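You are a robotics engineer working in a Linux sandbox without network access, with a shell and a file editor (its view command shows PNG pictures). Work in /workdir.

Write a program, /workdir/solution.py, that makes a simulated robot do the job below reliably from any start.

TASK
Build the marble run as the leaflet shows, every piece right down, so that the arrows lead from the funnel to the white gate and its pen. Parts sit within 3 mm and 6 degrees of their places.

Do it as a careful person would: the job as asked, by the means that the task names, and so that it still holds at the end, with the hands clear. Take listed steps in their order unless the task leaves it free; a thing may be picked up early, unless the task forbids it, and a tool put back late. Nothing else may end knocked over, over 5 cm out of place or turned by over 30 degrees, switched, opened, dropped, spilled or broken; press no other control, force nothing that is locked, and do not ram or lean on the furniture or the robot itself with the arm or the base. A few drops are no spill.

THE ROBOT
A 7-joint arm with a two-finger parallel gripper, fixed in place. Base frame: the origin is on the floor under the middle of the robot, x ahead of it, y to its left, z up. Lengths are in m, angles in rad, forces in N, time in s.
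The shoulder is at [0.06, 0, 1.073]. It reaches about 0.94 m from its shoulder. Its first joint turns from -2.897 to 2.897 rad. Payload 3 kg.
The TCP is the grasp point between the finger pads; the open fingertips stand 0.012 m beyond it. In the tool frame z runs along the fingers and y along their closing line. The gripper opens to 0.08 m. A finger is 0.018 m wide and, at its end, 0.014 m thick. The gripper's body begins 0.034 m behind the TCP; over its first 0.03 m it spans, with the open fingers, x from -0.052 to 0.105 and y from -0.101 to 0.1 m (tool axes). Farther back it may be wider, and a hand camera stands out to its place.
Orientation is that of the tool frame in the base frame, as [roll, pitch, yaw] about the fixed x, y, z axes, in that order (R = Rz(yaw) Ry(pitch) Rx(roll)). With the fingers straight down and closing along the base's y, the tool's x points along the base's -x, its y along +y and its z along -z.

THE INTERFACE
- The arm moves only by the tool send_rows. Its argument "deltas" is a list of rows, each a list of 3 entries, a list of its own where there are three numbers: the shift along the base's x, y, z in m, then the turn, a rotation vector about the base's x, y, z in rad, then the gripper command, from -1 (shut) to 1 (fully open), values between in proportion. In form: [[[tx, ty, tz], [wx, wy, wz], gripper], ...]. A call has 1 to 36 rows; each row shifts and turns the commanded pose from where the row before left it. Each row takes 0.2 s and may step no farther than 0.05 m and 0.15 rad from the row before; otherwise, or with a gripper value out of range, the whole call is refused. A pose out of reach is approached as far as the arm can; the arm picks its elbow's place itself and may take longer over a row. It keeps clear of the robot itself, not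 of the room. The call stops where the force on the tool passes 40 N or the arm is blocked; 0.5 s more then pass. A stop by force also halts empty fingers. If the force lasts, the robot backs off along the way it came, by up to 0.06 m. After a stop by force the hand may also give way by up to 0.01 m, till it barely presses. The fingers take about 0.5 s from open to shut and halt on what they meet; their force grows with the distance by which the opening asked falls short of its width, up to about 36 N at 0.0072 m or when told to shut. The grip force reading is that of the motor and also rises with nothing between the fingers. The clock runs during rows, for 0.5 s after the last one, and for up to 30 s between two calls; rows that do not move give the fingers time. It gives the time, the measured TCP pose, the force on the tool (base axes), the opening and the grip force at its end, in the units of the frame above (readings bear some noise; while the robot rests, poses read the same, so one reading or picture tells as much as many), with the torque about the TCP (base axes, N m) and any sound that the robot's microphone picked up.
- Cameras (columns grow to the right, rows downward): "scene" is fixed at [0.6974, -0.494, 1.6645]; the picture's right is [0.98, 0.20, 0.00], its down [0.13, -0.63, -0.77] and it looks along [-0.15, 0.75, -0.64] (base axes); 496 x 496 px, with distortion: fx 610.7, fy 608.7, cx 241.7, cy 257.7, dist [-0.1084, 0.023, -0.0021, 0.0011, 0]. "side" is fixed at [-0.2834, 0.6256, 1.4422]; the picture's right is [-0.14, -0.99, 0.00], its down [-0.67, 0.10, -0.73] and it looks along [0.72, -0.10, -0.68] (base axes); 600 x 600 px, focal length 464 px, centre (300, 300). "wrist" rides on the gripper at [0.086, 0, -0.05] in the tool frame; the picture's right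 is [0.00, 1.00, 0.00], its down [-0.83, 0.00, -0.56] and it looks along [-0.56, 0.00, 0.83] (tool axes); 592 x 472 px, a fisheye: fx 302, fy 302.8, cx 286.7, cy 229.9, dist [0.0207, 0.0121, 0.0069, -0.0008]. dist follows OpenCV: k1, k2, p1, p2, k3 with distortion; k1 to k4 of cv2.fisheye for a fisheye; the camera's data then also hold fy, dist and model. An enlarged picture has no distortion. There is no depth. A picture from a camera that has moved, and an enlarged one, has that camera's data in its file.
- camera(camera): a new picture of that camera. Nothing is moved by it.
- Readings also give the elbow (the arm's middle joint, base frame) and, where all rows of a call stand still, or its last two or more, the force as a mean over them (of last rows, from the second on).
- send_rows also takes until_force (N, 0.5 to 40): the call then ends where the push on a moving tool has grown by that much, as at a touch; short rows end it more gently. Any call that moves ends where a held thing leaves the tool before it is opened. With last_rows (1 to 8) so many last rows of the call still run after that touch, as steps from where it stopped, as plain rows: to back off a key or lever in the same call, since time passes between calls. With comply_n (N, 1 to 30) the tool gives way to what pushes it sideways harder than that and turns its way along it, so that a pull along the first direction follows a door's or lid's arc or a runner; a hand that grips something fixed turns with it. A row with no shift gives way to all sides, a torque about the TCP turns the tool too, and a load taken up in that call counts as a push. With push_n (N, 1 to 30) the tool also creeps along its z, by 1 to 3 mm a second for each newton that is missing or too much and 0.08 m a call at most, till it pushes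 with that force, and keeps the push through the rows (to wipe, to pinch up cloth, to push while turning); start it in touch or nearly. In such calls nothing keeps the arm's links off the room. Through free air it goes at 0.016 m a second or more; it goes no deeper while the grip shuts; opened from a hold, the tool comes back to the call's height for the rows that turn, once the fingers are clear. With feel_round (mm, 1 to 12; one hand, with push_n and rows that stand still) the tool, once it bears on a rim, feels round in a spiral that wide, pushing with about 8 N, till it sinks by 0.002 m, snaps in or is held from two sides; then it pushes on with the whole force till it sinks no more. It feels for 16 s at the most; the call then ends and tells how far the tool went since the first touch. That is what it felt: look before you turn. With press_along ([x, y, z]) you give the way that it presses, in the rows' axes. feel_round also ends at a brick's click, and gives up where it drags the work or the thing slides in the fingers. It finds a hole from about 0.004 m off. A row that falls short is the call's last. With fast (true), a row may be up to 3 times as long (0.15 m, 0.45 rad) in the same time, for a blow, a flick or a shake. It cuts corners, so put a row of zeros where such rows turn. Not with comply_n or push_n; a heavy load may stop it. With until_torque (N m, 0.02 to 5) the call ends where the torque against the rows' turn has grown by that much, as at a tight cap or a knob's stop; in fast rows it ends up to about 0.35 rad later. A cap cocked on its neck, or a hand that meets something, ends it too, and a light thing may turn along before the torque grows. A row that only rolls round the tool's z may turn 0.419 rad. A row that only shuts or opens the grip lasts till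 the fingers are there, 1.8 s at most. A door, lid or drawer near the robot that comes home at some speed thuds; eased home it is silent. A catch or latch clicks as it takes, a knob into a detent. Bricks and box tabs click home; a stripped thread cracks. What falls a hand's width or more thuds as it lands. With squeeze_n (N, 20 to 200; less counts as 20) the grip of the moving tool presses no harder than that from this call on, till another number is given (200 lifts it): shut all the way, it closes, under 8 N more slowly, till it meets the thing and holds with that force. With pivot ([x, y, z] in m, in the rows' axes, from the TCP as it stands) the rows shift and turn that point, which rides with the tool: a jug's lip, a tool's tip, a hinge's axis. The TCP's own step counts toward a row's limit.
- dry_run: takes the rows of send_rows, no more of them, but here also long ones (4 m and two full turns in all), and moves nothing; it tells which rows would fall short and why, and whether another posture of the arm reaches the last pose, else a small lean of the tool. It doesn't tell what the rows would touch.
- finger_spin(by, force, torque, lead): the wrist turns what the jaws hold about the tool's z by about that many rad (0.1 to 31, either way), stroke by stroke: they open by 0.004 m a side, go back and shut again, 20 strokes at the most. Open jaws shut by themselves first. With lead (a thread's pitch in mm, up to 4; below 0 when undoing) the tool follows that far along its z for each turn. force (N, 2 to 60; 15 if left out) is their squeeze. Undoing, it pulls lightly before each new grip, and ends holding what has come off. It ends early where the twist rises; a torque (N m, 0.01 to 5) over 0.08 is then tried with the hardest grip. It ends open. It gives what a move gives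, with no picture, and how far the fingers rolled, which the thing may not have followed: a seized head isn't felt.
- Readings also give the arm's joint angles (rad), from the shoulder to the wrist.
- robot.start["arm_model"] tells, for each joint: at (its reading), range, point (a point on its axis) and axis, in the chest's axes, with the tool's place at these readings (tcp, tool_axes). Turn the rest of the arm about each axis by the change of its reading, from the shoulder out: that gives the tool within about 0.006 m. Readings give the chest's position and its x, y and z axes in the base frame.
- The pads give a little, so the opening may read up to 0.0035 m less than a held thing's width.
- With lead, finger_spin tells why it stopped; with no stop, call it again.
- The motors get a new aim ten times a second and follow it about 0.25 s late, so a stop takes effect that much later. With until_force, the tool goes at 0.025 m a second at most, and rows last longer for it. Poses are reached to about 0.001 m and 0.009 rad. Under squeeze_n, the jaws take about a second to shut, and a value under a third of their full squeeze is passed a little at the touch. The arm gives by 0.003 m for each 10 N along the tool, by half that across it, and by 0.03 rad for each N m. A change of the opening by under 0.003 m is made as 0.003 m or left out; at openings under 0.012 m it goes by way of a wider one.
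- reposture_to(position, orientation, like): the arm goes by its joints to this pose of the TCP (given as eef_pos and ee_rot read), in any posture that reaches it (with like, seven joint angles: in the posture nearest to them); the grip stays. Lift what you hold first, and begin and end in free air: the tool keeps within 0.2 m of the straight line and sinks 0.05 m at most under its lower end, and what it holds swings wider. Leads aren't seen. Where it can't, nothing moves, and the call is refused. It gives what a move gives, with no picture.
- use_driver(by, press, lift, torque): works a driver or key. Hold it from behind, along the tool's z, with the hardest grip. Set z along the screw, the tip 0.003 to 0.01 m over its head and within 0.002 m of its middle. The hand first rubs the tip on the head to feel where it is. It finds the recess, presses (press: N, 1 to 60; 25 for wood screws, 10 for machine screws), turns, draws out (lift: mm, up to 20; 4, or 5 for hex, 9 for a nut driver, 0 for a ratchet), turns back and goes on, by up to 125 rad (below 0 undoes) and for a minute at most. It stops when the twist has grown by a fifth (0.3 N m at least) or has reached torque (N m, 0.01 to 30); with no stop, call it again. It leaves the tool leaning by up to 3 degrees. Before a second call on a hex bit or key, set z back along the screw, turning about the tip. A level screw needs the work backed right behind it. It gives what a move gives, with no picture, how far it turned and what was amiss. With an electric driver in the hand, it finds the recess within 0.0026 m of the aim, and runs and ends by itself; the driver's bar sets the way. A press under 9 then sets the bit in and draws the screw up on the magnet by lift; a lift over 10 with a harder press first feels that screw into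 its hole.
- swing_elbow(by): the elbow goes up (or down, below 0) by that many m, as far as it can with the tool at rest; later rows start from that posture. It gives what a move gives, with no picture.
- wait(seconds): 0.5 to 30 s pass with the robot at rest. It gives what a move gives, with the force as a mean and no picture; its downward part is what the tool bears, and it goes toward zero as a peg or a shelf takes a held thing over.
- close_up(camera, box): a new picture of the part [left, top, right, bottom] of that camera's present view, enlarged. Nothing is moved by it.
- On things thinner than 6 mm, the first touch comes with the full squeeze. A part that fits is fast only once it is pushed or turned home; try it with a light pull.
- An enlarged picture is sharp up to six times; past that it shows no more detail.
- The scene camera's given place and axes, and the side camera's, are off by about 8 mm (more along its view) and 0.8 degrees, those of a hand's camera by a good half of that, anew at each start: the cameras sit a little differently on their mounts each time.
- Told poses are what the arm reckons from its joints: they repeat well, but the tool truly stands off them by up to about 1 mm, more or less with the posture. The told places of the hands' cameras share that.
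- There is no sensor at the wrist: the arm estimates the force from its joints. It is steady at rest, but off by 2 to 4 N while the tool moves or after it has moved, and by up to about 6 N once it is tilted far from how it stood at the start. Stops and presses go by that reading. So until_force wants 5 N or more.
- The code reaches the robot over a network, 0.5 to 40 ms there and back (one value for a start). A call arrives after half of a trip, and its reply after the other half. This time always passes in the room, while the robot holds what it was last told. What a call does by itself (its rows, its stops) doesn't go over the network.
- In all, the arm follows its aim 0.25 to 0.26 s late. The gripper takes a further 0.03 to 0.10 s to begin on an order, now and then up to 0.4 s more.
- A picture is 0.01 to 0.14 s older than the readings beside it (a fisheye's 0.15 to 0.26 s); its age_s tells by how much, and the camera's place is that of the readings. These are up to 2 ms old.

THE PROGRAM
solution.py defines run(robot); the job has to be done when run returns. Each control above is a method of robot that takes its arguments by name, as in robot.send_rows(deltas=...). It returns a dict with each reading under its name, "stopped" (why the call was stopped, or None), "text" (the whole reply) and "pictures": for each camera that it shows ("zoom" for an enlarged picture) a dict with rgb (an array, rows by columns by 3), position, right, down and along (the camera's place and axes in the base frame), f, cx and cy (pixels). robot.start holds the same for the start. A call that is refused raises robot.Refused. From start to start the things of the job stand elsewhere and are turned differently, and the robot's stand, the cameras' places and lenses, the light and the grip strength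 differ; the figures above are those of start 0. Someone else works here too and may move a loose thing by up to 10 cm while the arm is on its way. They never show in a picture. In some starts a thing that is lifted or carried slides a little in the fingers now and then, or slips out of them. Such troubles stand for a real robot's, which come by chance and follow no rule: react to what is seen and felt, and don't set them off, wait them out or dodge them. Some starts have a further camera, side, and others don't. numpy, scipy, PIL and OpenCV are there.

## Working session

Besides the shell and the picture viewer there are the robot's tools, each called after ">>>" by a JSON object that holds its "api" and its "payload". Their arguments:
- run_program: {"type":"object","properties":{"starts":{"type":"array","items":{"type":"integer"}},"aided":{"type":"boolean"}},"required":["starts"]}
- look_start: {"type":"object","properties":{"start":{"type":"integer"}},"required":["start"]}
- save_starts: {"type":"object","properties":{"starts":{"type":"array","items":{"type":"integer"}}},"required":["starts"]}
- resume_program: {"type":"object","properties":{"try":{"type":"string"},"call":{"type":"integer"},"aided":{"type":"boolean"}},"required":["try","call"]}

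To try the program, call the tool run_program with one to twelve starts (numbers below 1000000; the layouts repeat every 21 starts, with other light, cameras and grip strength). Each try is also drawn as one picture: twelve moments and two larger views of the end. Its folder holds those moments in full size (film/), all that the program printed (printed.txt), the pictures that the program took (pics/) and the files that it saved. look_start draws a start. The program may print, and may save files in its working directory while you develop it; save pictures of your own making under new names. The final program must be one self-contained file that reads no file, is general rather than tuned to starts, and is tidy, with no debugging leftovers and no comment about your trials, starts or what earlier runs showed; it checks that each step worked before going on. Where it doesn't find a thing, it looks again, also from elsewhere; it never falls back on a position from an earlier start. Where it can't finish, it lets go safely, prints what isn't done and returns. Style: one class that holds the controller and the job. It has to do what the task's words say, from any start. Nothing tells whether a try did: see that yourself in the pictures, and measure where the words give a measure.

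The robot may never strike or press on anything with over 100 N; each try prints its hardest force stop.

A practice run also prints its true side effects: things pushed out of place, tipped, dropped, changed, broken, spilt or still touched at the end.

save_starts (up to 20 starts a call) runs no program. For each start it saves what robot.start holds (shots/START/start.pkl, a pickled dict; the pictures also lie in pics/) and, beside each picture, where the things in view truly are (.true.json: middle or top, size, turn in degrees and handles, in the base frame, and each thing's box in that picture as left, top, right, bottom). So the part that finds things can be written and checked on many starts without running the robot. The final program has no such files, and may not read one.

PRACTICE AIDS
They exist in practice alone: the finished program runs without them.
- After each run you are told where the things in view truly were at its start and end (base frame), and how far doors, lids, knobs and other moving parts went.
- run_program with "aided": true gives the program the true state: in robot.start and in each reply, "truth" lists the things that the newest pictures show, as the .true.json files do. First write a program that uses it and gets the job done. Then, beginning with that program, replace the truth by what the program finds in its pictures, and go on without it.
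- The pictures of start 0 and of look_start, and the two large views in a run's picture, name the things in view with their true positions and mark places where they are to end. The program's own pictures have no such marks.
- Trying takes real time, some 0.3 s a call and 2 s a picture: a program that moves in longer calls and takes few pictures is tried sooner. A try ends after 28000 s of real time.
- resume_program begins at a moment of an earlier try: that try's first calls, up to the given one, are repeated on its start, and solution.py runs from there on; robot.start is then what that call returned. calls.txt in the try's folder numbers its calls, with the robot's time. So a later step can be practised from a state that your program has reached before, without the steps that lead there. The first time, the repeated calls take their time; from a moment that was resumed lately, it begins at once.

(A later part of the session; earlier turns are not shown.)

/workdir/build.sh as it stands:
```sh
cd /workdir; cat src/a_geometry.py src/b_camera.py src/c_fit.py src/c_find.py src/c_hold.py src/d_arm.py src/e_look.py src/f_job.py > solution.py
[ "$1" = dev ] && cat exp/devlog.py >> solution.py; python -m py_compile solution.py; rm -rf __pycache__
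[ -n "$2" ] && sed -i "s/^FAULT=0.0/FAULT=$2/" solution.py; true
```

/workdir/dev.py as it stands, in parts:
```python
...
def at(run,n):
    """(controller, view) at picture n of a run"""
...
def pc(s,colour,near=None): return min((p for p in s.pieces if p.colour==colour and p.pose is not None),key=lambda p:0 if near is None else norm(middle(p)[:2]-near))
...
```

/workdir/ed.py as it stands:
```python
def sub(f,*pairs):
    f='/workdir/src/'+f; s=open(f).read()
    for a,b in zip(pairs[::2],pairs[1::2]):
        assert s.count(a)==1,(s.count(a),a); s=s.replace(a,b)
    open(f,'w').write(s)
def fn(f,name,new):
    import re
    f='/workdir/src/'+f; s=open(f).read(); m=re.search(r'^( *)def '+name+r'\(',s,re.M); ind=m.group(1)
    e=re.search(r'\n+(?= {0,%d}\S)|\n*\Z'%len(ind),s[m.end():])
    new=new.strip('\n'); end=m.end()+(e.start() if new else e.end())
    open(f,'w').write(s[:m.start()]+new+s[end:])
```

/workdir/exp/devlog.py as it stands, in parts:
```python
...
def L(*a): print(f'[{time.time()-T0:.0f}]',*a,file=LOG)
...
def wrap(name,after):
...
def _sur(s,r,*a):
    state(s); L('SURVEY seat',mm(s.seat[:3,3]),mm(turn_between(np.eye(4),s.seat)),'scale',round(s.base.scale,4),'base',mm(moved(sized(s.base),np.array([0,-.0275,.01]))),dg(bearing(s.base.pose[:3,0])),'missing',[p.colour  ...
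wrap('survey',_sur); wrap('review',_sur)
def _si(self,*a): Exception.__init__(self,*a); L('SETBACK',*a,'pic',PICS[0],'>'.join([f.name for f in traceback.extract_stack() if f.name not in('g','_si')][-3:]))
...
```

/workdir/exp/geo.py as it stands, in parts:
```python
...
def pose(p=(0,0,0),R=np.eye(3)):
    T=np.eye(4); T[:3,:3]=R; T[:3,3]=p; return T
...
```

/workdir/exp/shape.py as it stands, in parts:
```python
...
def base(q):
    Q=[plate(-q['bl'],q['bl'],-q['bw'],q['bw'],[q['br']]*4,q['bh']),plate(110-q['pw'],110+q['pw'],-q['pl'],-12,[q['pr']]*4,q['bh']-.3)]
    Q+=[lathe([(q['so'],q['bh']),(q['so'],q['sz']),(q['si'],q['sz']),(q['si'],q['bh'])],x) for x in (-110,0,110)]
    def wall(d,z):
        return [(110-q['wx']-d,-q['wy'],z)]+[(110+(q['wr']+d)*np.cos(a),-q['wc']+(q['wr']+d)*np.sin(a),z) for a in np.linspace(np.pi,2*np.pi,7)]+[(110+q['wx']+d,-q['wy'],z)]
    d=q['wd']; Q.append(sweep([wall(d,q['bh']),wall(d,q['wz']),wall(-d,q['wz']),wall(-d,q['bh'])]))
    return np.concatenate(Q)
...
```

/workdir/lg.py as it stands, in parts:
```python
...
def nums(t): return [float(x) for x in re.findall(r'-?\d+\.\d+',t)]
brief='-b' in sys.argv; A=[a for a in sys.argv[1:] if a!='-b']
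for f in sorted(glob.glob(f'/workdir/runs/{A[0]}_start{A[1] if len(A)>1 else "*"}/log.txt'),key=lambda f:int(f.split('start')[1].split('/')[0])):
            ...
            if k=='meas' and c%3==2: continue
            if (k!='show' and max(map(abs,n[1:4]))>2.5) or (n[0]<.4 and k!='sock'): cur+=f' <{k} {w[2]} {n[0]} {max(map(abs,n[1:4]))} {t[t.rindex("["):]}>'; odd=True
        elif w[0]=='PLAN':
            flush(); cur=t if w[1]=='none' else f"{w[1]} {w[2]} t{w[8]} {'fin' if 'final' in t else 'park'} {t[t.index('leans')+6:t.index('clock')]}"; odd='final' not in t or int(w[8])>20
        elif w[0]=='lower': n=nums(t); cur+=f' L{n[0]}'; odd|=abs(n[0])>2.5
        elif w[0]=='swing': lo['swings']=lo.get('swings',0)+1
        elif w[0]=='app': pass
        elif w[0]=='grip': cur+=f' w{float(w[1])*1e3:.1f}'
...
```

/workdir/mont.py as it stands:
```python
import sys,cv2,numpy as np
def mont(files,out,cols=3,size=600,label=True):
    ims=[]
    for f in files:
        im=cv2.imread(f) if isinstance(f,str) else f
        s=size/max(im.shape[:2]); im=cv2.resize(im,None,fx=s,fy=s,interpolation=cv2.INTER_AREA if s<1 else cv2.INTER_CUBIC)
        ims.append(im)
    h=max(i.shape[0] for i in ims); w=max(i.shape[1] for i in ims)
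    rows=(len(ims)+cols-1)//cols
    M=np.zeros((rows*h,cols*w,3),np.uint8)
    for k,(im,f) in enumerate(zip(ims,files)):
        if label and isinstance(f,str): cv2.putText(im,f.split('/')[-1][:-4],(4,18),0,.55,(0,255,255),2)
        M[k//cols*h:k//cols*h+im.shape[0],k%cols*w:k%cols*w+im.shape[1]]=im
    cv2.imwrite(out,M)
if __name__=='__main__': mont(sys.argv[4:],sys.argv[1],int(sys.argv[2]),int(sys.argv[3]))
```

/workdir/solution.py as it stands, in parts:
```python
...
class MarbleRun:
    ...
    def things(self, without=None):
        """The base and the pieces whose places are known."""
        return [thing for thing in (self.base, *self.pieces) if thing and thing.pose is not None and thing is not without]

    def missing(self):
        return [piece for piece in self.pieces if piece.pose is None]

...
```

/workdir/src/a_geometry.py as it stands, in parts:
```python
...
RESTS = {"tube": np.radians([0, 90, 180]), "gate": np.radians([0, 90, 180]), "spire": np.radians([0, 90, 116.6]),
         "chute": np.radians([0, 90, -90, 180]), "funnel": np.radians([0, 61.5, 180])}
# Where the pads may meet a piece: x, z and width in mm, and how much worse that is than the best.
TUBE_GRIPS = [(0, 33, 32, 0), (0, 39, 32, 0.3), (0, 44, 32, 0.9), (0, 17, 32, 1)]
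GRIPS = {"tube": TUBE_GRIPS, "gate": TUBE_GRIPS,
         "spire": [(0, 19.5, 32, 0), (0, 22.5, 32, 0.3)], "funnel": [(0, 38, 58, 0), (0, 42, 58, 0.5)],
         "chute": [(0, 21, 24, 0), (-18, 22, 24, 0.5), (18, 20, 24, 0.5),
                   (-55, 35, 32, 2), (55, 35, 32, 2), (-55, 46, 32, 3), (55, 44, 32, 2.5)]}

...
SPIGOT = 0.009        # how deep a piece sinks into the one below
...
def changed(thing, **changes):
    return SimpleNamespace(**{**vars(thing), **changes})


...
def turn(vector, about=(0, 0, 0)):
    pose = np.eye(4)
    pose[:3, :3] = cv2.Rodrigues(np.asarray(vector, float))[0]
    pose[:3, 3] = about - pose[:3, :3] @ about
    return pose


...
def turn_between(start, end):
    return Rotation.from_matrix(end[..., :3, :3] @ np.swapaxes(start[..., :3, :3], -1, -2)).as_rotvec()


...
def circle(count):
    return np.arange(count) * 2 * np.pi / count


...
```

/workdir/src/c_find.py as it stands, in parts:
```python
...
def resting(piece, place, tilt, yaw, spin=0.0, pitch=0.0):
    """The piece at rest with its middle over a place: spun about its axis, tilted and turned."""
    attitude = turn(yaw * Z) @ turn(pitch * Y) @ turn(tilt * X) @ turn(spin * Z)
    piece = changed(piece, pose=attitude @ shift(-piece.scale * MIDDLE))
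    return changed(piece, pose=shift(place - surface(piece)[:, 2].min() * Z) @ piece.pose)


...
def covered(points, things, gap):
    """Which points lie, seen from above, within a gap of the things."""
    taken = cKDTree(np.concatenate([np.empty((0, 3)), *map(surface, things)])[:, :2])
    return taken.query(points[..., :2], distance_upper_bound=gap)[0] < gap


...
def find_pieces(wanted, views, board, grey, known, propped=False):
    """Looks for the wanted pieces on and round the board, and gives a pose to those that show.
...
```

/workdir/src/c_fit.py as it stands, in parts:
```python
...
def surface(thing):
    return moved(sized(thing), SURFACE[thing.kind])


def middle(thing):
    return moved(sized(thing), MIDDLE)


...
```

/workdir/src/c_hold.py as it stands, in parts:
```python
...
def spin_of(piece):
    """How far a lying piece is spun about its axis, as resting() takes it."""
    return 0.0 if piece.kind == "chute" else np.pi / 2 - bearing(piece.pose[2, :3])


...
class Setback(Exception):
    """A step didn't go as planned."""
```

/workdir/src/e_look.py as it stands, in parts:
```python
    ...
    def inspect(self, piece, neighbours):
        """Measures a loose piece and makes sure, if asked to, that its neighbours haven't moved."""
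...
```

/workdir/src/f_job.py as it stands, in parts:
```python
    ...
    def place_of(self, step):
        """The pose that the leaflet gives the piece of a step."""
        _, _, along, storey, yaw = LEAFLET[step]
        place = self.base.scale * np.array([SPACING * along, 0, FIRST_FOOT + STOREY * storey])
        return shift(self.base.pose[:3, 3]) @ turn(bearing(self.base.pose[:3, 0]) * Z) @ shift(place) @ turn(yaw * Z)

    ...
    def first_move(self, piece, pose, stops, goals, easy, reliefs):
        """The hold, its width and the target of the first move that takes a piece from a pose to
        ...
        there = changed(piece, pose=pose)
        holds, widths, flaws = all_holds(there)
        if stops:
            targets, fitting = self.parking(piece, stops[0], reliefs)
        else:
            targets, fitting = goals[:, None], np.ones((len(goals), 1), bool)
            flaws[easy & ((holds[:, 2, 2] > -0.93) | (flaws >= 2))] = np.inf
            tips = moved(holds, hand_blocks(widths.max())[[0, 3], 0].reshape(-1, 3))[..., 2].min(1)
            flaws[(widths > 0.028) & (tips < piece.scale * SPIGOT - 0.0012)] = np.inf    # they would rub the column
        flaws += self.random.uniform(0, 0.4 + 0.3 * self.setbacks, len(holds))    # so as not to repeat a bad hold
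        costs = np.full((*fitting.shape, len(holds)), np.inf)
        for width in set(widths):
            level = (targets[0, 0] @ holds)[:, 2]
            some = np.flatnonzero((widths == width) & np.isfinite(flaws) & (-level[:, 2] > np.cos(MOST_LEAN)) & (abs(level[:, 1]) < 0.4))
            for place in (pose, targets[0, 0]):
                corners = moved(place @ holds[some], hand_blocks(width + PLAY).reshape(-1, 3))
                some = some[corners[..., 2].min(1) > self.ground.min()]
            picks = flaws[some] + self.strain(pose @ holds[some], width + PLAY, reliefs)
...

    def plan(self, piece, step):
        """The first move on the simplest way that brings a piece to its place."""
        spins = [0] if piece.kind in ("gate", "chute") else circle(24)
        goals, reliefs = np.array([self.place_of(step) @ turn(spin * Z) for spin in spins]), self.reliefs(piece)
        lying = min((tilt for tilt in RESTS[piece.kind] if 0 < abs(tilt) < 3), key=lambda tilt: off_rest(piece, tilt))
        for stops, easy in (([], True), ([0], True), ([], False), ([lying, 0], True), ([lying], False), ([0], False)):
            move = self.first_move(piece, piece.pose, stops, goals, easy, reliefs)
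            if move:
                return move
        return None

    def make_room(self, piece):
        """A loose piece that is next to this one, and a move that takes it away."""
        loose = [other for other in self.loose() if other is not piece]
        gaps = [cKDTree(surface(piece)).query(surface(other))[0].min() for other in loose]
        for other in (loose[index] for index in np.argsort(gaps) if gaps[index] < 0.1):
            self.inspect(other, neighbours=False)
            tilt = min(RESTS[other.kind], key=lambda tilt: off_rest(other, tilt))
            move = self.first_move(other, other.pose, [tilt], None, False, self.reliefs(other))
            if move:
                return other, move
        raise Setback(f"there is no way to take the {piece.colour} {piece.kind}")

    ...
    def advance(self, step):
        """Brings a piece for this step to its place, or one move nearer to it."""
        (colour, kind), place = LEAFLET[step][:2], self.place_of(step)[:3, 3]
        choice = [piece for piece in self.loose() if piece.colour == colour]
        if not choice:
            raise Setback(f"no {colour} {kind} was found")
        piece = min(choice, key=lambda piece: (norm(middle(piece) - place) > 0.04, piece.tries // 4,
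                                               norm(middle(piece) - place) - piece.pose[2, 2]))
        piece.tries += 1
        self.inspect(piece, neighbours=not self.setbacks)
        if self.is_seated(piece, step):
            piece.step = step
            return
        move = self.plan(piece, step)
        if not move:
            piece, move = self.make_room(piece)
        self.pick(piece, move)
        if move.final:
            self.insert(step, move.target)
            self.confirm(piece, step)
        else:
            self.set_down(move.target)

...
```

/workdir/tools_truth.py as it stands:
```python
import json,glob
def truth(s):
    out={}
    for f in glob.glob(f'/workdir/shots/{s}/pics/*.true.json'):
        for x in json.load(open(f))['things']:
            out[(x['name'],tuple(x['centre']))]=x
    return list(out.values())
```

```bash
cd /workdir && export OMP_NUM_THREADS=1 OPENBLAS_NUM_THREADS=1; python - <<'E'
from ed import *
sub('a_geometry.py','"funnel": [(0, 38, 58, 0), (0, 42, 58, 0.5)],','"funnel": [(0, 38, 58, 0), (0, 42, 58, 0.5), (0, 4, 32, 3)],',
 '(-55, 46, 32, 3), (55, 44, 32, 2.5)]}','(-55, 46, 32, 3), (55, 44, 32, 2.5), (-55, 4.5, 32, 3)]}',
 '(0, 17, 32, 1)]','(0, 17, 32, 1), (0, 11, 32, 2)]')
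sub('f_job.py','''            flaws[(widths > 0.028) & (tips < piece.scale * SPIGOT - 0.0012)] = np.inf    # they would rub the column
''','''            on_trough = (piece.kind == "chute") & (abs(holds[:, 0, 3]) < 0.035)
            flaws[~on_trough & (tips < piece.scale * SPIGOT - 0.0012)] = np.inf    # they would rub the column
''')
fn('f_job.py','plan','''    def plan(self, piece, step):
        """The first move on the simplest way that brings a piece to its place. Failing that, a
        move that brings it nearer to upright, or at least into the open."""
        spins = [0] if piece.kind in ("gate", "chute") else circle(24)
        goals, reliefs = np.array([self.place_of(step) @ turn(spin * Z) for spin in spins]), self.reliefs(piece)
        tilt = rest_of(piece)
        ways = [([], goals, True), ([0], goals, True), ([], goals, False)]
        if tilt > 3:
            ways = [([other], None, False) for other in (np.pi / 2, -np.pi / 2, tilt)]
        elif tilt:
            ways += [([tilt, 0], goals, True), ([tilt], goals, False), ([0], None, False), ([tilt], None, False)]
        else:
            ways += [([0], goals, False)]
        moves = (self.first_move(piece, piece.pose, *way, reliefs) for way in ways)
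        return next(filter(None, moves), None)
''')
fn('f_job.py','make_room','''    def make_room(self, piece, step):
        """A loose piece that is next to this one or to its place, and a move that takes it away."""
        loose = [other for other in self.loose() if other is not piece]
        needed = cKDTree(np.concatenate([surface(piece), surface(changed(piece, pose=self.place_of(step)))]))
        gaps = [needed.query(surface(other))[0].min() for other in loose]
        for other in (loose[index] for index in np.argsort(gaps) if gaps[index] < 0.1):
            self.inspect(other, neighbours=False)
            move = self.first_move(other, other.pose, [rest_of(other)], None, False, self.reliefs(other))
            if move:
                return other, move
        raise Setback(f"there is no way to take the {piece.colour} {piece.kind}")
''')
sub('f_job.py','self.make_room(piece)','self.make_room(piece, step)',
'''        piece = min(choice, key=lambda piece: (norm(middle(piece) - place) > 0.04, piece.tries // 4,
                                               norm(middle(piece) - place) - piece.pose[2, 2]))
''','''
        def rank(piece):
            """First one that is there already, then those that the growing run would hem in."""
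            distance, hemmed = norm(middle(piece) - place), covered(middle(piece), [self.base], 0.07)
            return distance > 0.04, piece.tries // 4, not hemmed, distance - piece.pose[2, 2]
        piece = min(choice, key=rank)
''')
fn('c_hold.py','off_rest','''def rest_of(piece):
    """The resting tilt that the piece is nearest to."""
    return min(RESTS[piece.kind],
               key=lambda tilt: norm(resting(piece, Z, tilt, 0, spin_of(piece)).pose[2, :3] - piece.pose[2, :3]))
''')
E
grep -n off_rest src/*.py; timeout 570 python exp/p2.py 11 9 13 17
```

```text
9 1.06 gate90>0>F5 gate180>90>0>F10 chute90>90>0>F5 chute-90>0>F0 chute180>90>0>F5 tube90>0>F5 tube180>180>90>0>F5 spire90>90>0>F5 spire117>117>F60 funnel62>F20 funnel180>90>0>F5
11 0.93 gate90>90>0>F5 gate180>90>0>F10 chute90>NONE chute-90>0>F5 chute180>180>180>180>180>180>180 tube90>NONE tube180>180>90>90>0>F5 spire90>0>F5 spire117>117>117>117>117>117>117 funnel62>0>F5 funnel180>180>90>0>F5
13 0.98 gate90>0>F5 gate180>90>0>F5 chute90>90>0>F5 chute-90>90>0>F5 chute180>180>180>180>180>180>180 tube90>0>F5 tube180>90>0>F10 spire90>F55 spire117>NONE funnel62>62>0>F5 funnel180>90>0>F5
17 1.0 gate90>90>0>F15 gate180>90>90>0>F10 chute90>0>F5 chute-90>90>0>F10 chute180>180>180>180>180>180>180 tube90>0>F0 tube180>90>0>F0 spire90>90>0>F10 spire117>117>F60 funnel62>F20 funnel180>90>0>F10
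```

```bash
cd /workdir && export OMP_NUM_THREADS=1 OPENBLAS_NUM_THREADS=1; python - <<'E'
from ed import *
sub('a_geometry.py','(-55, 4.5, 32, 3)','(-55, 3.5, 32, 3)')
sub('f_job.py','''        ways = [([], goals, True), ([0], goals, True), ([], goals, False)]
        if tilt > 3:
            ways = [([other], None, False) for other in (np.pi / 2, -np.pi / 2, tilt)]
        elif tilt:
            ways += [([tilt, 0], goals, True), ([tilt], goals, False), ([0], None, False), ([tilt], None, False)]
        else:
            ways += [([0], goals, False)]
''','''        ways = [(stops, goals, easy) for stops, easy in (([], True), ([0], True), ([], False), ([tilt, 0], True), ([tilt], False))]
        if tilt:
            nearer = [other for other in np.radians([0, 90, -90]) if abs(other) < abs(tilt)]
            ways += [([other], None, False) for other in [*nearer, tilt]]
''')
sub('../exp/devlog.py',"wrap('survey',_sur); wrap('review',_sur)","""def _rev(s,r,*a):
    _sur(s,r)
    if s.missing():
        T=s.robot.camera(camera='scene').get('truth',[]); C={p.colour for p in s.missing()}
        L('TRUE',[(t['name'].split()[0],t['centre'],t['tilt'],t['yaw']) for t in T if t['name'].split()[0] in C and 'board' not in t['name'] and min(norm(middle(p)-t['centre']) for p in s.things())>.01])
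wrap('survey',_sur); wrap('review',_rev)""")
sub('../lg.py',"        elif w[0]=='app': pass","        elif w[0]=='app' or \"t in the hand\" in t: pass\n        elif w[0]=='DROP': cur+=f' DROP z{nums(t)[2]:.0f}'; odd=True",
 "(n[0]<.4 and k!='sock')","(n[0]<.4 and k!='sock' and not t.endswith('[]'))",
 "odd='final' not in t or int(w[8])>20","odd=('final' not in t or int(w[8])>20) and '-q' not in sys.argv","if a!='-b']","if a[0]!='-']")
E
timeout 400 python exp/p2.py 11 13; sh build.sh dev 0.4; grep -n "^FAULT" solution.py
```

```text
13 0.98 gate90>0>F5 gate180>90>0>F5 chute90>90>0>F5 chute-90>90>0>F0 chute180>90>90>0>F5 tube90>0>F10 tube180>90>0>F10 spire90>F55 spire117>NONE funnel62>62>0>F5 funnel180>90>0>F5
11 0.93 gate90>90>0>F5 gate180>90>0>F5 chute90>NONE chute-90>0>F5 chute180>180>180>180>180>180>180 tube90>NONE tube180>180>90>90>0>F5 spire90>0>F5 spire117>90>0>F5 funnel62>0>F0 funnel180>180>90>0>F5
1505:FAULT=0.4
```

```bash
cd /workdir && export OMP_NUM_THREADS=1 OPENBLAS_NUM_THREADS=1; python - <<'E'
from dev import *
run='024_start11'
s,_=at(run,57); s.base.colour='grey'; s.setbacks=1
V=[at(run,n)[1] for n in range(45,53)]
for c in ('white','green','pink'):
    p=pc(s,c); old=p.pose; p.pose=None; t=time.time()
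    find_pieces(s.missing(),V,s.board,s.grey,s.things(),True)
    print(c,time.time()-t,p.score,None if p.pose is None else ((p.pose-old)[:3,3]*1e3,np.degrees(turn_between(old,p.pose)))); p.pose=old
print(covered(middle(p),[s.base],.07))
E
```

```text
white 4.849344968795776 0.5638904677494492 (array([ 0.183,  0.108, -0.234]), array([-0.401,  0.588, -0.012]))
green 26.852515935897827 0.6719413081614085 (array([-0.127,  0.031,  0.093]), array([-0.177,  0.313,  0.116]))
pink 5.062388181686401 0.6274821211229336 (array([ 0.3  , -0.302, -0.188]), array([ 0.109,  0.039, -0.006]))
False
```

>>> {"api": "run_program", "payload": {"starts": [6,7,8,12,16,18], "aided": true}}

```text
start 6: the program ran to its end; ended at 3469 s after 2565 calls; force stops 0; side effects: none; picture: runs/025_start6/film.png
truly, at the start (base frame, m): marble run base middle [0.331, 0.503, 0.765], turned -39.0 degrees; blue marble tube middle [0.134, 0.424, 0.765], turned 140.0 degrees; blue marble tube middle [0.076, 0.646, 0.778], turned 120.0 degrees; white marble gate middle [0.351, 0.326, 0.778], turned -12.0 degrees; blue marble tube middle [0.065, 0.802, 0.772], turned -147.0 degrees; red marble chute middle [0.601, 0.438, 0.778], turned -48.0 degrees; green marble chute middle [0.201, 0.756, 0.778], turned -39.0 degrees; yellow marble tube middle [0.463, 0.302, 0.778], turned -160.0 degrees; orange marble chute middle [0.16, 0.704, 0.778], turned -39.0 degrees; yellow marble tube middle [0.528, 0.138, 0.772], turned 5.0 degrees; purple marble chute middle [0.564, 0.381, 0.778], turned -39.0 degrees; teal marble spire middle [0.0, 0.597, 0.78], turned 27.0 degrees; yellow marble tube middle [0.475, 0.361, 0.778], turned -39.0 degrees; pink marble funnel middle [0.541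, 0.306, 0.777], turned -39.0 degrees
truly, at the end (base frame, m): marble run base middle [0.328, 0.507, 0.765], turned -38.0 degrees; blue marble tube middle [0.053, 0.669, 0.778], turned 64.0 degrees; blue marble tube middle [0.254, 0.602, 0.79], turned 67.0 degrees; white marble gate middle [0.355, 0.436, 0.771], turned 148.0 degrees; blue marble tube middle [0.345, 0.53, 0.79], turned -124.0 degrees; red marble chute middle [0.155, 0.508, 0.771], turned -22.0 degrees; green marble chute middle [0.474, 0.251, 0.771], turned -45.0 degrees; yellow marble tube middle [0.117, 0.606, 0.778], turned -135.0 degrees; orange marble chute middle [0.16, 0.704, 0.778], turned -39.0 degrees; yellow marble tube middle [0.528, 0.138, 0.772], turned 5.0 degrees; purple marble chute middle [0.606, 0.379, 0.778], turned 1.0 degrees; teal marble spire middle [0.0, 0.597, 0.78], turned 27.0 degrees; yellow marble tube middle [0.645, 0.683, 0.765], turned 13.0 degrees; pink marble funnel middle [0.541, 0.306, 0.777], turned -39.0 degrees; blue work board middle [0.335, 0.509, 0.751], turned -39.0 degrees
Setback: the green chute isn't where it was.
Setback: the yellow tube isn't in the hand.
Setback: the yellow tube isn't in the hand.
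Setback: the run isn't where it was.
Setback: the blue tube isn't in the hand.
Setback: the white gate isn't in the hand.
Setback: the purple chute isn't in the hand.
Setback: the purple chute isn't in the hand.
Setback: there is no way to take the white gate.
Setback: there is no way to take the white gate.
Setback: there is no way to take the white gate.
Setback: there is no way to take the white gate.
Setback: there is no way to take the white gate.
Setback: there is no way to take the white gate.
Setback: there is no way to take the white gate.
Setback: there is no way to take the white gate.
Setback: there is no way to take the white gate.
Not built in: white gate, blue tube, red chute, green chute, yellow tube, orange chute, yellow tube, teal spire, purple chute, yellow tube, pink funnel.

start 7: the program ran to its end; ended at 5989 s after 4731 calls; force stops 0; side effects: none; picture: runs/025_start7/film.png
truly, at the start (base frame, m): marble run base middle [0.455, 0.327, 0.756], turned -52.0 degrees; blue marble tube middle [0.293, 0.296, 0.769], turned -50.0 degrees; blue marble tube middle [0.586, 0.386, 0.769], turned -63.0 degrees; white marble gate middle [0.457, 0.085, 0.769], turned -96.0 degrees; blue marble tube middle [0.232, 0.658, 0.763], turned 67.0 degrees; red marble chute middle [0.714, 0.22, 0.769], turned 93.0 degrees; green marble chute middle [0.394, 0.6, 0.769], turned -52.0 degrees; yellow marble tube middle [0.443, 0.177, 0.769], turned -142.0 degrees; orange marble chute middle [0.273, 0.502, 0.769], turned 25.0 degrees; yellow marble tube middle [0.615, -0.09, 0.763], turned 5.0 degrees; purple marble chute middle [0.652, 0.161, 0.769], turned -52.0 degrees; teal marble spire middle [0.398, 0.223, 0.771], turned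 -34.0 degrees; yellow marble tube middle [0.66, 0.353, 0.763], turned 44.0 degrees; pink marble funnel middle [0.575, 0.128, 0.768], turned 173.0 degrees; jacket middle [-0.199, 0.782, 1.063], turned 43.0 degrees
truly, at the end (base frame, m): marble run base middle [0.455, 0.327, 0.756], turned -52.0 degrees; blue marble tube middle [0.409, 0.428, 0.779], turned -115.0 degrees; blue marble tube middle [0.476, 0.344, 0.779], turned 39.0 degrees; white marble gate middle [0.543, 0.258, 0.779], turned -51.0 degrees; blue marble tube middle [0.409, 0.428, 0.815], turned 17.0 degrees; red marble chute middle [0.483, 0.266, 0.766], turned -143.0 degrees; green marble chute middle [0.393, 0.599, 0.769], turned -51.0 degrees; yellow marble tube middle [0.51, 0.137, 0.763], turned -159.0 degrees; orange marble chute middle [0.273, 0.502, 0.769], turned 25.0 degrees; yellow marble tube middle [0.615, -0.09, 0.763], turned 5.0 degrees; purple marble chute middle [0.641, 0.194, 0.769], turned 0.0 degrees; teal marble spire middle [0.517, 0.059, 0.771], turned -27.0 degrees; yellow marble tube middle [0.66, 0.353, 0.763], turned 44.0 degrees; pink marble funnel middle [0.664, 0.084, 0.768], turned -89.0 degrees; blue work board middle [0.461, 0.331, 0.744], turned -52.0 degrees; pink t-shirt middle [0.952, 0.089, 0.773], its own corners (two of the hem, then the upper outer ends) [[1.005, 0.03, 0.742], [0.953, 0.081, 0.742], [0.999, 0.189, 0.742], [0.926, -0.001, 0.742]], the middle of its top edge [0.918, 0.169, 0.746], 20% lying open
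Setback: the white gate isn't in the hand.
Setback: no white gate was found.
Setback: the white gate isn't where it was.
Setback: the white gate isn't where it was.
Setback: the purple chute isn't in the hand.
Setback: the white gate isn't in the hand.
Setback: the white gate isn't where it was.
Setback: the red chute isn't in the hand.
Setback: no red chute was found.
Setback: the red chute isn't in the hand.
Setback: the red chute isn't in the hand.
Setback: the yellow tube isn't in the hand.
Setback: the purple chute sits oddly in the hand.
Setback: the purple chute isn't in the hand.
Setback: the purple chute isn't in the hand.
Setback: the purple chute isn't in the hand.
Setback: the purple chute isn't in the hand.
Setback: the purple chute isn't in the hand.
Not built in: red chute, green chute, yellow tube, orange chute, yellow tube, teal spire, purple chute, yellow tube, pink funnel.

start 8: the program ran to its end; ended at 2737 s after 1909 calls; force stops 2, the hardest at 53 N; side effects: none; picture: runs/025_start8/film.png
truly, at the start (base frame, m): marble run base middle [0.407, 0.433, 0.755], turned -39.0 degrees; blue marble tube middle [0.103, 0.524, 0.767], turned -105.0 degrees; blue marble tube middle [0.154, 0.592, 0.767], turned 79.0 degrees; white marble gate middle [0.511, 0.139, 0.761], turned -101.0 degrees; blue marble tube middle [0.22, 0.425, 0.767], turned 67.0 degrees; red marble chute middle [0.699, 0.443, 0.764], turned 28.0 degrees; green marble chute middle [0.27, 0.69, 0.767], turned -39.0 degrees; yellow marble tube middle [0.419, 0.211, 0.761], turned 54.0 degrees; orange marble chute middle [0.229, 0.639, 0.767], turned -39.0 degrees; yellow marble tube middle [0.372, 0.248, 0.761], turned -25.0 degrees; purple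 marble chute middle [0.647, 0.305, 0.767], turned -39.0 degrees; teal marble spire middle [0.123, 0.796, 0.752], turned 94.0 degrees; yellow marble tube middle [0.591, 0.451, 0.767], turned 68.0 degrees; pink marble funnel middle [0.625, 0.23, 0.766], turned -39.0 degrees; blue work board middle [0.411, 0.439, 0.742], turned -39.0 degrees
truly, at the end (base frame, m): marble run base middle [0.407, 0.433, 0.755], turned -39.0 degrees; blue marble tube middle [0.423, 0.453, 0.777], turned 73.0 degrees; blue marble tube middle [0.448, 0.485, 0.768], turned -129.0 degrees; white marble gate middle [0.53, 0.418, 0.768], turned -38.0 degrees; blue marble tube middle [0.341, 0.519, 0.777], turned 34.0 degrees; red marble chute middle [0.513, 0.482, 0.76], turned -39.0 degrees; green marble chute middle [0.359, 0.625, 0.76], turned 135.0 degrees; yellow marble tube middle [0.505, 0.219, 0.767], turned 29.0 degrees; orange marble chute middle [0.229, 0.639, 0.767], turned -39.0 degrees; yellow marble tube middle [0.138, 0.573, 0.767], turned -41.0 degrees; purple marble chute middle [0.647, 0.305, 0.767], turned -39.0 degrees; teal marble spire middle [0.123, 0.796, 0.752], turned 94.0 degrees; yellow marble tube middle [0.575, 0.476, 0.76], turned -39.0 degrees; pink marble funnel middle [0.625, 0.23, 0.766], turned -39.0 degrees; pink t-shirt middle [0.945, 0.314, 0.771], its own corners (two of the hem, then the upper outer ends) [[1.01, 0.269, 0.741], [0.948, 0.307, 0.741], [0.968, 0.422, 0.741], [0.94, 0.22, 0.741]], the middle of its top edge [0.894, 0.384, 0.744], 20% lying open
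Setback: the blue tube didn't go in.
Setback: the yellow tube isn't in the hand.
Setback: the arm was held up.
Setback: the arm was held up.
Setback: the base isn't where it was.
Setback: the blue tube isn't in the hand.
Setback: the blue tube isn't in the hand.
Setback: the blue tube isn't in the hand.
Setback: no white gate was found.
Setback: no white gate was found.
Setback: the white gate isn't where it was.
Setback: the white gate isn't where it was.
Setback: no white gate was found.
Setback: the white gate isn't where it was.
Setback: the white gate isn't where it was.
Setback: no white gate was found.
Setback: no white gate was found.
Setback: no white gate was found.
Not built in: white gate, blue tube, red chute, green chute, yellow tube, orange chute, yellow tube, teal spire, purple chute, yellow tube, pink funnel.

start 12: the program ran to its end; ended at 1890 s after 1251 calls; force stops 0; side effects: none; picture: runs/025_start12/film.png
truly, at the start (base frame, m): marble run base middle [0.449, 0.484, 0.753], turned -42.0 degrees; blue marble tube middle [0.344, 0.363, 0.759], turned -30.0 degrees; blue marble tube middle [0.199, 0.652, 0.765], turned -69.0 degrees; white marble gate middle [0.448, 0.273, 0.759], turned -93.0 degrees; blue marble tube middle [0.225, 0.449, 0.753], turned -132.0 degrees; red marble chute middle [0.588, 0.584, 0.762], turned -127.0 degrees; green marble chute middle [0.286, 0.786, 0.765], turned -39.0 degrees; yellow marble tube middle [0.642, 0.158, 0.765], turned -75.0 degrees; orange marble chute middle [0.282, 0.699, 0.765], turned -42.0 degrees; yellow marble tube middle [0.539, 0.18, 0.759], turned -156.0 degrees; purple marble chute middle [0.658, 0.53, 0.762], turned -125.0 degrees; teal marble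 spire middle [0.155, 0.716, 0.767], turned -169.0 degrees; yellow marble tube middle [0.594, 0.367, 0.765], turned 74.0 degrees; pink marble funnel middle [0.656, 0.269, 0.764], turned -42.0 degrees
truly, at the end (base frame, m): marble run base middle [0.449, 0.48, 0.753], turned -41.0 degrees; blue marble tube middle [0.389, 0.567, 0.775], turned 113.0 degrees; blue marble tube middle [-0.208, 0.788, 0.059], turned 67.0 degrees; white marble gate middle [0.544, 0.432, 0.775], turned -39.0 degrees; blue marble tube middle [0.466, 0.499, 0.775], turned 128.0 degrees; red marble chute middle [0.588, 0.584, 0.762], turned -127.0 degrees; green marble chute middle [0.286, 0.786, 0.765], turned -39.0 degrees; yellow marble tube middle [0.642, 0.158, 0.765], turned -75.0 degrees; orange marble chute middle [0.282, 0.699, 0.765], turned -42.0 degrees; yellow marble tube middle [0.201, 0.566, 0.765], turned -162.0 degrees; purple marble chute middle [0.658, 0.53, 0.762], turned -125.0 degrees; teal marble spire middle [0.155, 0.716, 0.767], turned -169.0 degrees; yellow marble tube middle [0.594, 0.367, 0.765], turned 74.0 degrees; pink marble funnel middle [0.656, 0.269, 0.764], turned -42.0 degrees; pink t-shirt middle [0.98, 0.336, 0.77], its own corners (two of the hem, then the upper outer ends) [[1.043, 0.287, 0.739], [0.983, 0.328, 0.739], [1.009, 0.442, 0.739], [0.97, 0.242, 0.739]], the middle of its top edge [0.933, 0.408, 0.743], 20% lying open
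Setback: the blue tube isn't in the hand.
Setback: the blue tube didn't go in.
Setback: the blue tube isn't in the hand.
Setback: the blue tube isn't in the hand.
Setback: the blue tube isn't where it was.
Setback: the white gate isn't in the hand.
Setback: no white gate was found.
Setback: no blue tube was found.
Setback: no blue tube was found.
Setback: no blue tube was found.
Setback: no blue tube was found.
Setback: no blue tube was found.
Setback: no blue tube was found.
Setback: no blue tube was found.
Setback: no blue tube was found.
Setback: no blue tube was found.
Setback: no blue tube was found.
Not built in: blue tube, red chute, green chute, yellow tube, orange chute, yellow tube, teal spire, purple chute, yellow tube, pink funnel.

start 16: the program ran to its end; ended at 2077 s after 1449 calls; force stops 0; side effects: none; picture: runs/025_start16/film.png
truly, at the start (base frame, m): marble run base middle [0.335, 0.419, 0.758], turned -41.0 degrees; blue marble tube middle [0.136, 0.438, 0.771], turned 163.0 degrees; blue marble tube middle [0.484, 0.479, 0.771], turned 28.0 degrees; white marble gate middle [0.39, 0.238, 0.771], turned 48.0 degrees; blue marble tube middle [-0.023, 0.61, 0.766], turned -56.0 degrees; red marble chute middle [0.607, 0.398, 0.769], turned 159.0 degrees; green marble chute middle [0.228, 0.676, 0.771], turned -41.0 degrees; yellow marble tube middle [0.425, 0.119, 0.766], turned -146.0 degrees; orange marble chute middle [0.135, 0.609, 0.771], turned 56.0 degrees; yellow marble tube middle [0.548, 0.041, 0.758], turned -54.0 degrees; purple marble chute middle [0.557, 0.293, 0.771], turned -41.0 degrees; teal marble spire middle [0.088, 0.501, 0.773], turned 128.0 degrees; yellow marble tube middle [0.594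, 0.108, 0.766], turned 81.0 degrees; pink marble funnel middle [0.502, 0.25, 0.77], turned 158.0 degrees; blue work board middle [0.34, 0.424, 0.744], turned -41.0 degrees
truly, at the end (base frame, m): marble run base middle [0.335, 0.419, 0.758], turned -42.0 degrees; blue marble tube middle [0.267, 0.52, 0.783], turned 123.0 degrees; blue marble tube middle [0.355, 0.442, 0.783], turned 32.0 degrees; white marble gate middle [0.443, 0.363, 0.783], turned -40.0 degrees; blue marble tube middle [0.267, 0.52, 0.822], turned 60.0 degrees; red marble chute middle [0.399, 0.403, 0.822], turned -42.0 degrees; green marble chute middle [0.311, 0.481, 0.86], turned -42.0 degrees; yellow marble tube middle [0.444, 0.364, 0.86], turned 156.0 degrees; orange marble chute middle [0.305, 0.472, 0.908], turned 138.0 degrees; yellow marble tube middle [0.548, 0.041, 0.758], turned -54.0 degrees; purple marble chute middle [0.557, 0.293, 0.771], turned -41.0 degrees; teal marble spire middle [0.088, 0.501, 0.773], turned 128.0 degrees; yellow marble tube middle [0.594, 0.108, 0.766], turned 81.0 degrees; pink marble funnel middle [0.502, 0.25, 0.77], turned 158.0 degrees; pink t-shirt middle [0.867, 0.274, 0.773], its own corners (two of the hem, then the upper outer ends) [[0.929, 0.225, 0.743], [0.869, 0.266, 0.743], [0.895, 0.38, 0.743], [0.857, 0.18, 0.743]], the middle of its top edge [0.819, 0.346, 0.747], 20% lying open
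Setback: the blue tube isn't where it was.
Setback: the blue tube isn't in the hand.
Setback: the red chute isn't in the hand.
Setback: the orange chute isn't in the hand.
Setback: the orange chute isn't in the hand.
Setback: the orange chute isn't in the hand.
Setback: the orange chute isn't in the hand.
Setback: no green chute was found.
Setback: no green chute was found.
Setback: no green chute was found.
Setback: no green chute was found.
Setback: no green chute was found.
Setback: no green chute was found.
Setback: no green chute was found.
Not built in: green chute, orange chute, yellow tube, teal spire, purple chute, yellow tube, pink funnel.

start 18: the program ran to its end; ended at 2202 s after 1549 calls; force stops 0; side effects: marble tube7 on the floor; picture: runs/025_start18/film.png
truly, at the start (base frame, m): marble run base middle [0.513, -0.195, 0.751], turned 146.0 degrees; blue marble tube middle [0.451, 0.183, 0.764], turned 96.0 degrees; blue marble tube middle [0.511, 0.049, 0.764], turned -124.0 degrees; white marble gate middle [0.407, -0.351, 0.764], turned -148.0 degrees; blue marble tube middle [0.442, 0.091, 0.764], turned 160.0 degrees; red marble chute middle [0.695, -0.446, 0.762], turned 165.0 degrees; green marble chute middle [0.689, 0.063, 0.764], turned -95.0 degrees; yellow marble tube middle [0.402, -0.468, 0.764], turned 137.0 degrees; orange marble chute middle [0.617, 0.109, 0.764], turned -107.0 degrees; yellow marble tube middle [0.391, -0.597, 0.752], turned 176.0 degrees; purple marble chute middle [0.575, -0.454, 0.764], turned -95.0 degrees; teal marble spire middle [0.444, 0.0, 0.766], turned 30.0 degrees; yellow marble tube middle [0.703, -0.515, 0.758], turned -154.0 degrees; pink marble funnel middle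 [0.477, -0.443, 0.763], turned -179.0 degrees
truly, at the end (base frame, m): marble run base middle [0.513, -0.195, 0.751], turned 146.0 degrees; blue marble tube middle [0.591, -0.28, 0.811], turned 167.0 degrees; blue marble tube middle [0.591, -0.28, 0.775], turned 106.0 degrees; white marble gate middle [0.405, -0.156, 0.775], turned 146.0 degrees; blue marble tube middle [0.498, -0.218, 0.775], turned 114.0 degrees; red marble chute middle [0.451, -0.187, 0.811], turned 146.0 degrees; green marble chute middle [0.544, -0.249, 0.848], turned 146.0 degrees; yellow marble tube middle [0.397, -0.302, 0.012], turned 87.0 degrees; orange marble chute middle [0.544, -0.249, 0.884], turned -34.0 degrees; yellow marble tube middle [0.406, -0.156, 0.884], turned -66.0 degrees; purple marble chute middle [0.452, -0.187, 0.921], turned -34.0 degrees; teal marble spire middle [0.591, -0.28, 0.923], turned -71.0 degrees; yellow marble tube middle [0.405, -0.156, 0.848], turned 0.0 degrees; pink marble funnel middle [0.477, -0.443, 0.763], turned -179.0 degrees; pink t-shirt middle [0.744, -0.708, 0.767], its own corners (two of the hem, then the upper outer ends) [[0.741, -0.787, 0.737], [0.74, -0.715, 0.737], [0.847, -0.669, 0.736], [0.662, -0.755, 0.736]], the middle of its top edge [0.775, -0.627, 0.74], 20% lying open
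Setback: the blue tube isn't in the hand.
Setback: the blue tube isn't in the hand.
Setback: the yellow tube isn't in the hand.
Setback: the yellow tube isn't in the hand.
Setback: the purple chute isn't in the hand.
Setback: the yellow tube isn't where it was.
Setback: no yellow tube was found.
Setback: the yellow tube isn't where it was.
Setback: no yellow tube was found.
Setback: no yellow tube was found.
Setback: no yellow tube was found.
Setback: no yellow tube was found.
Setback: no yellow tube was found.
Setback: the yellow tube isn't where it was.
Setback: no yellow tube was found.
Not built in: yellow tube, pink funnel.
```

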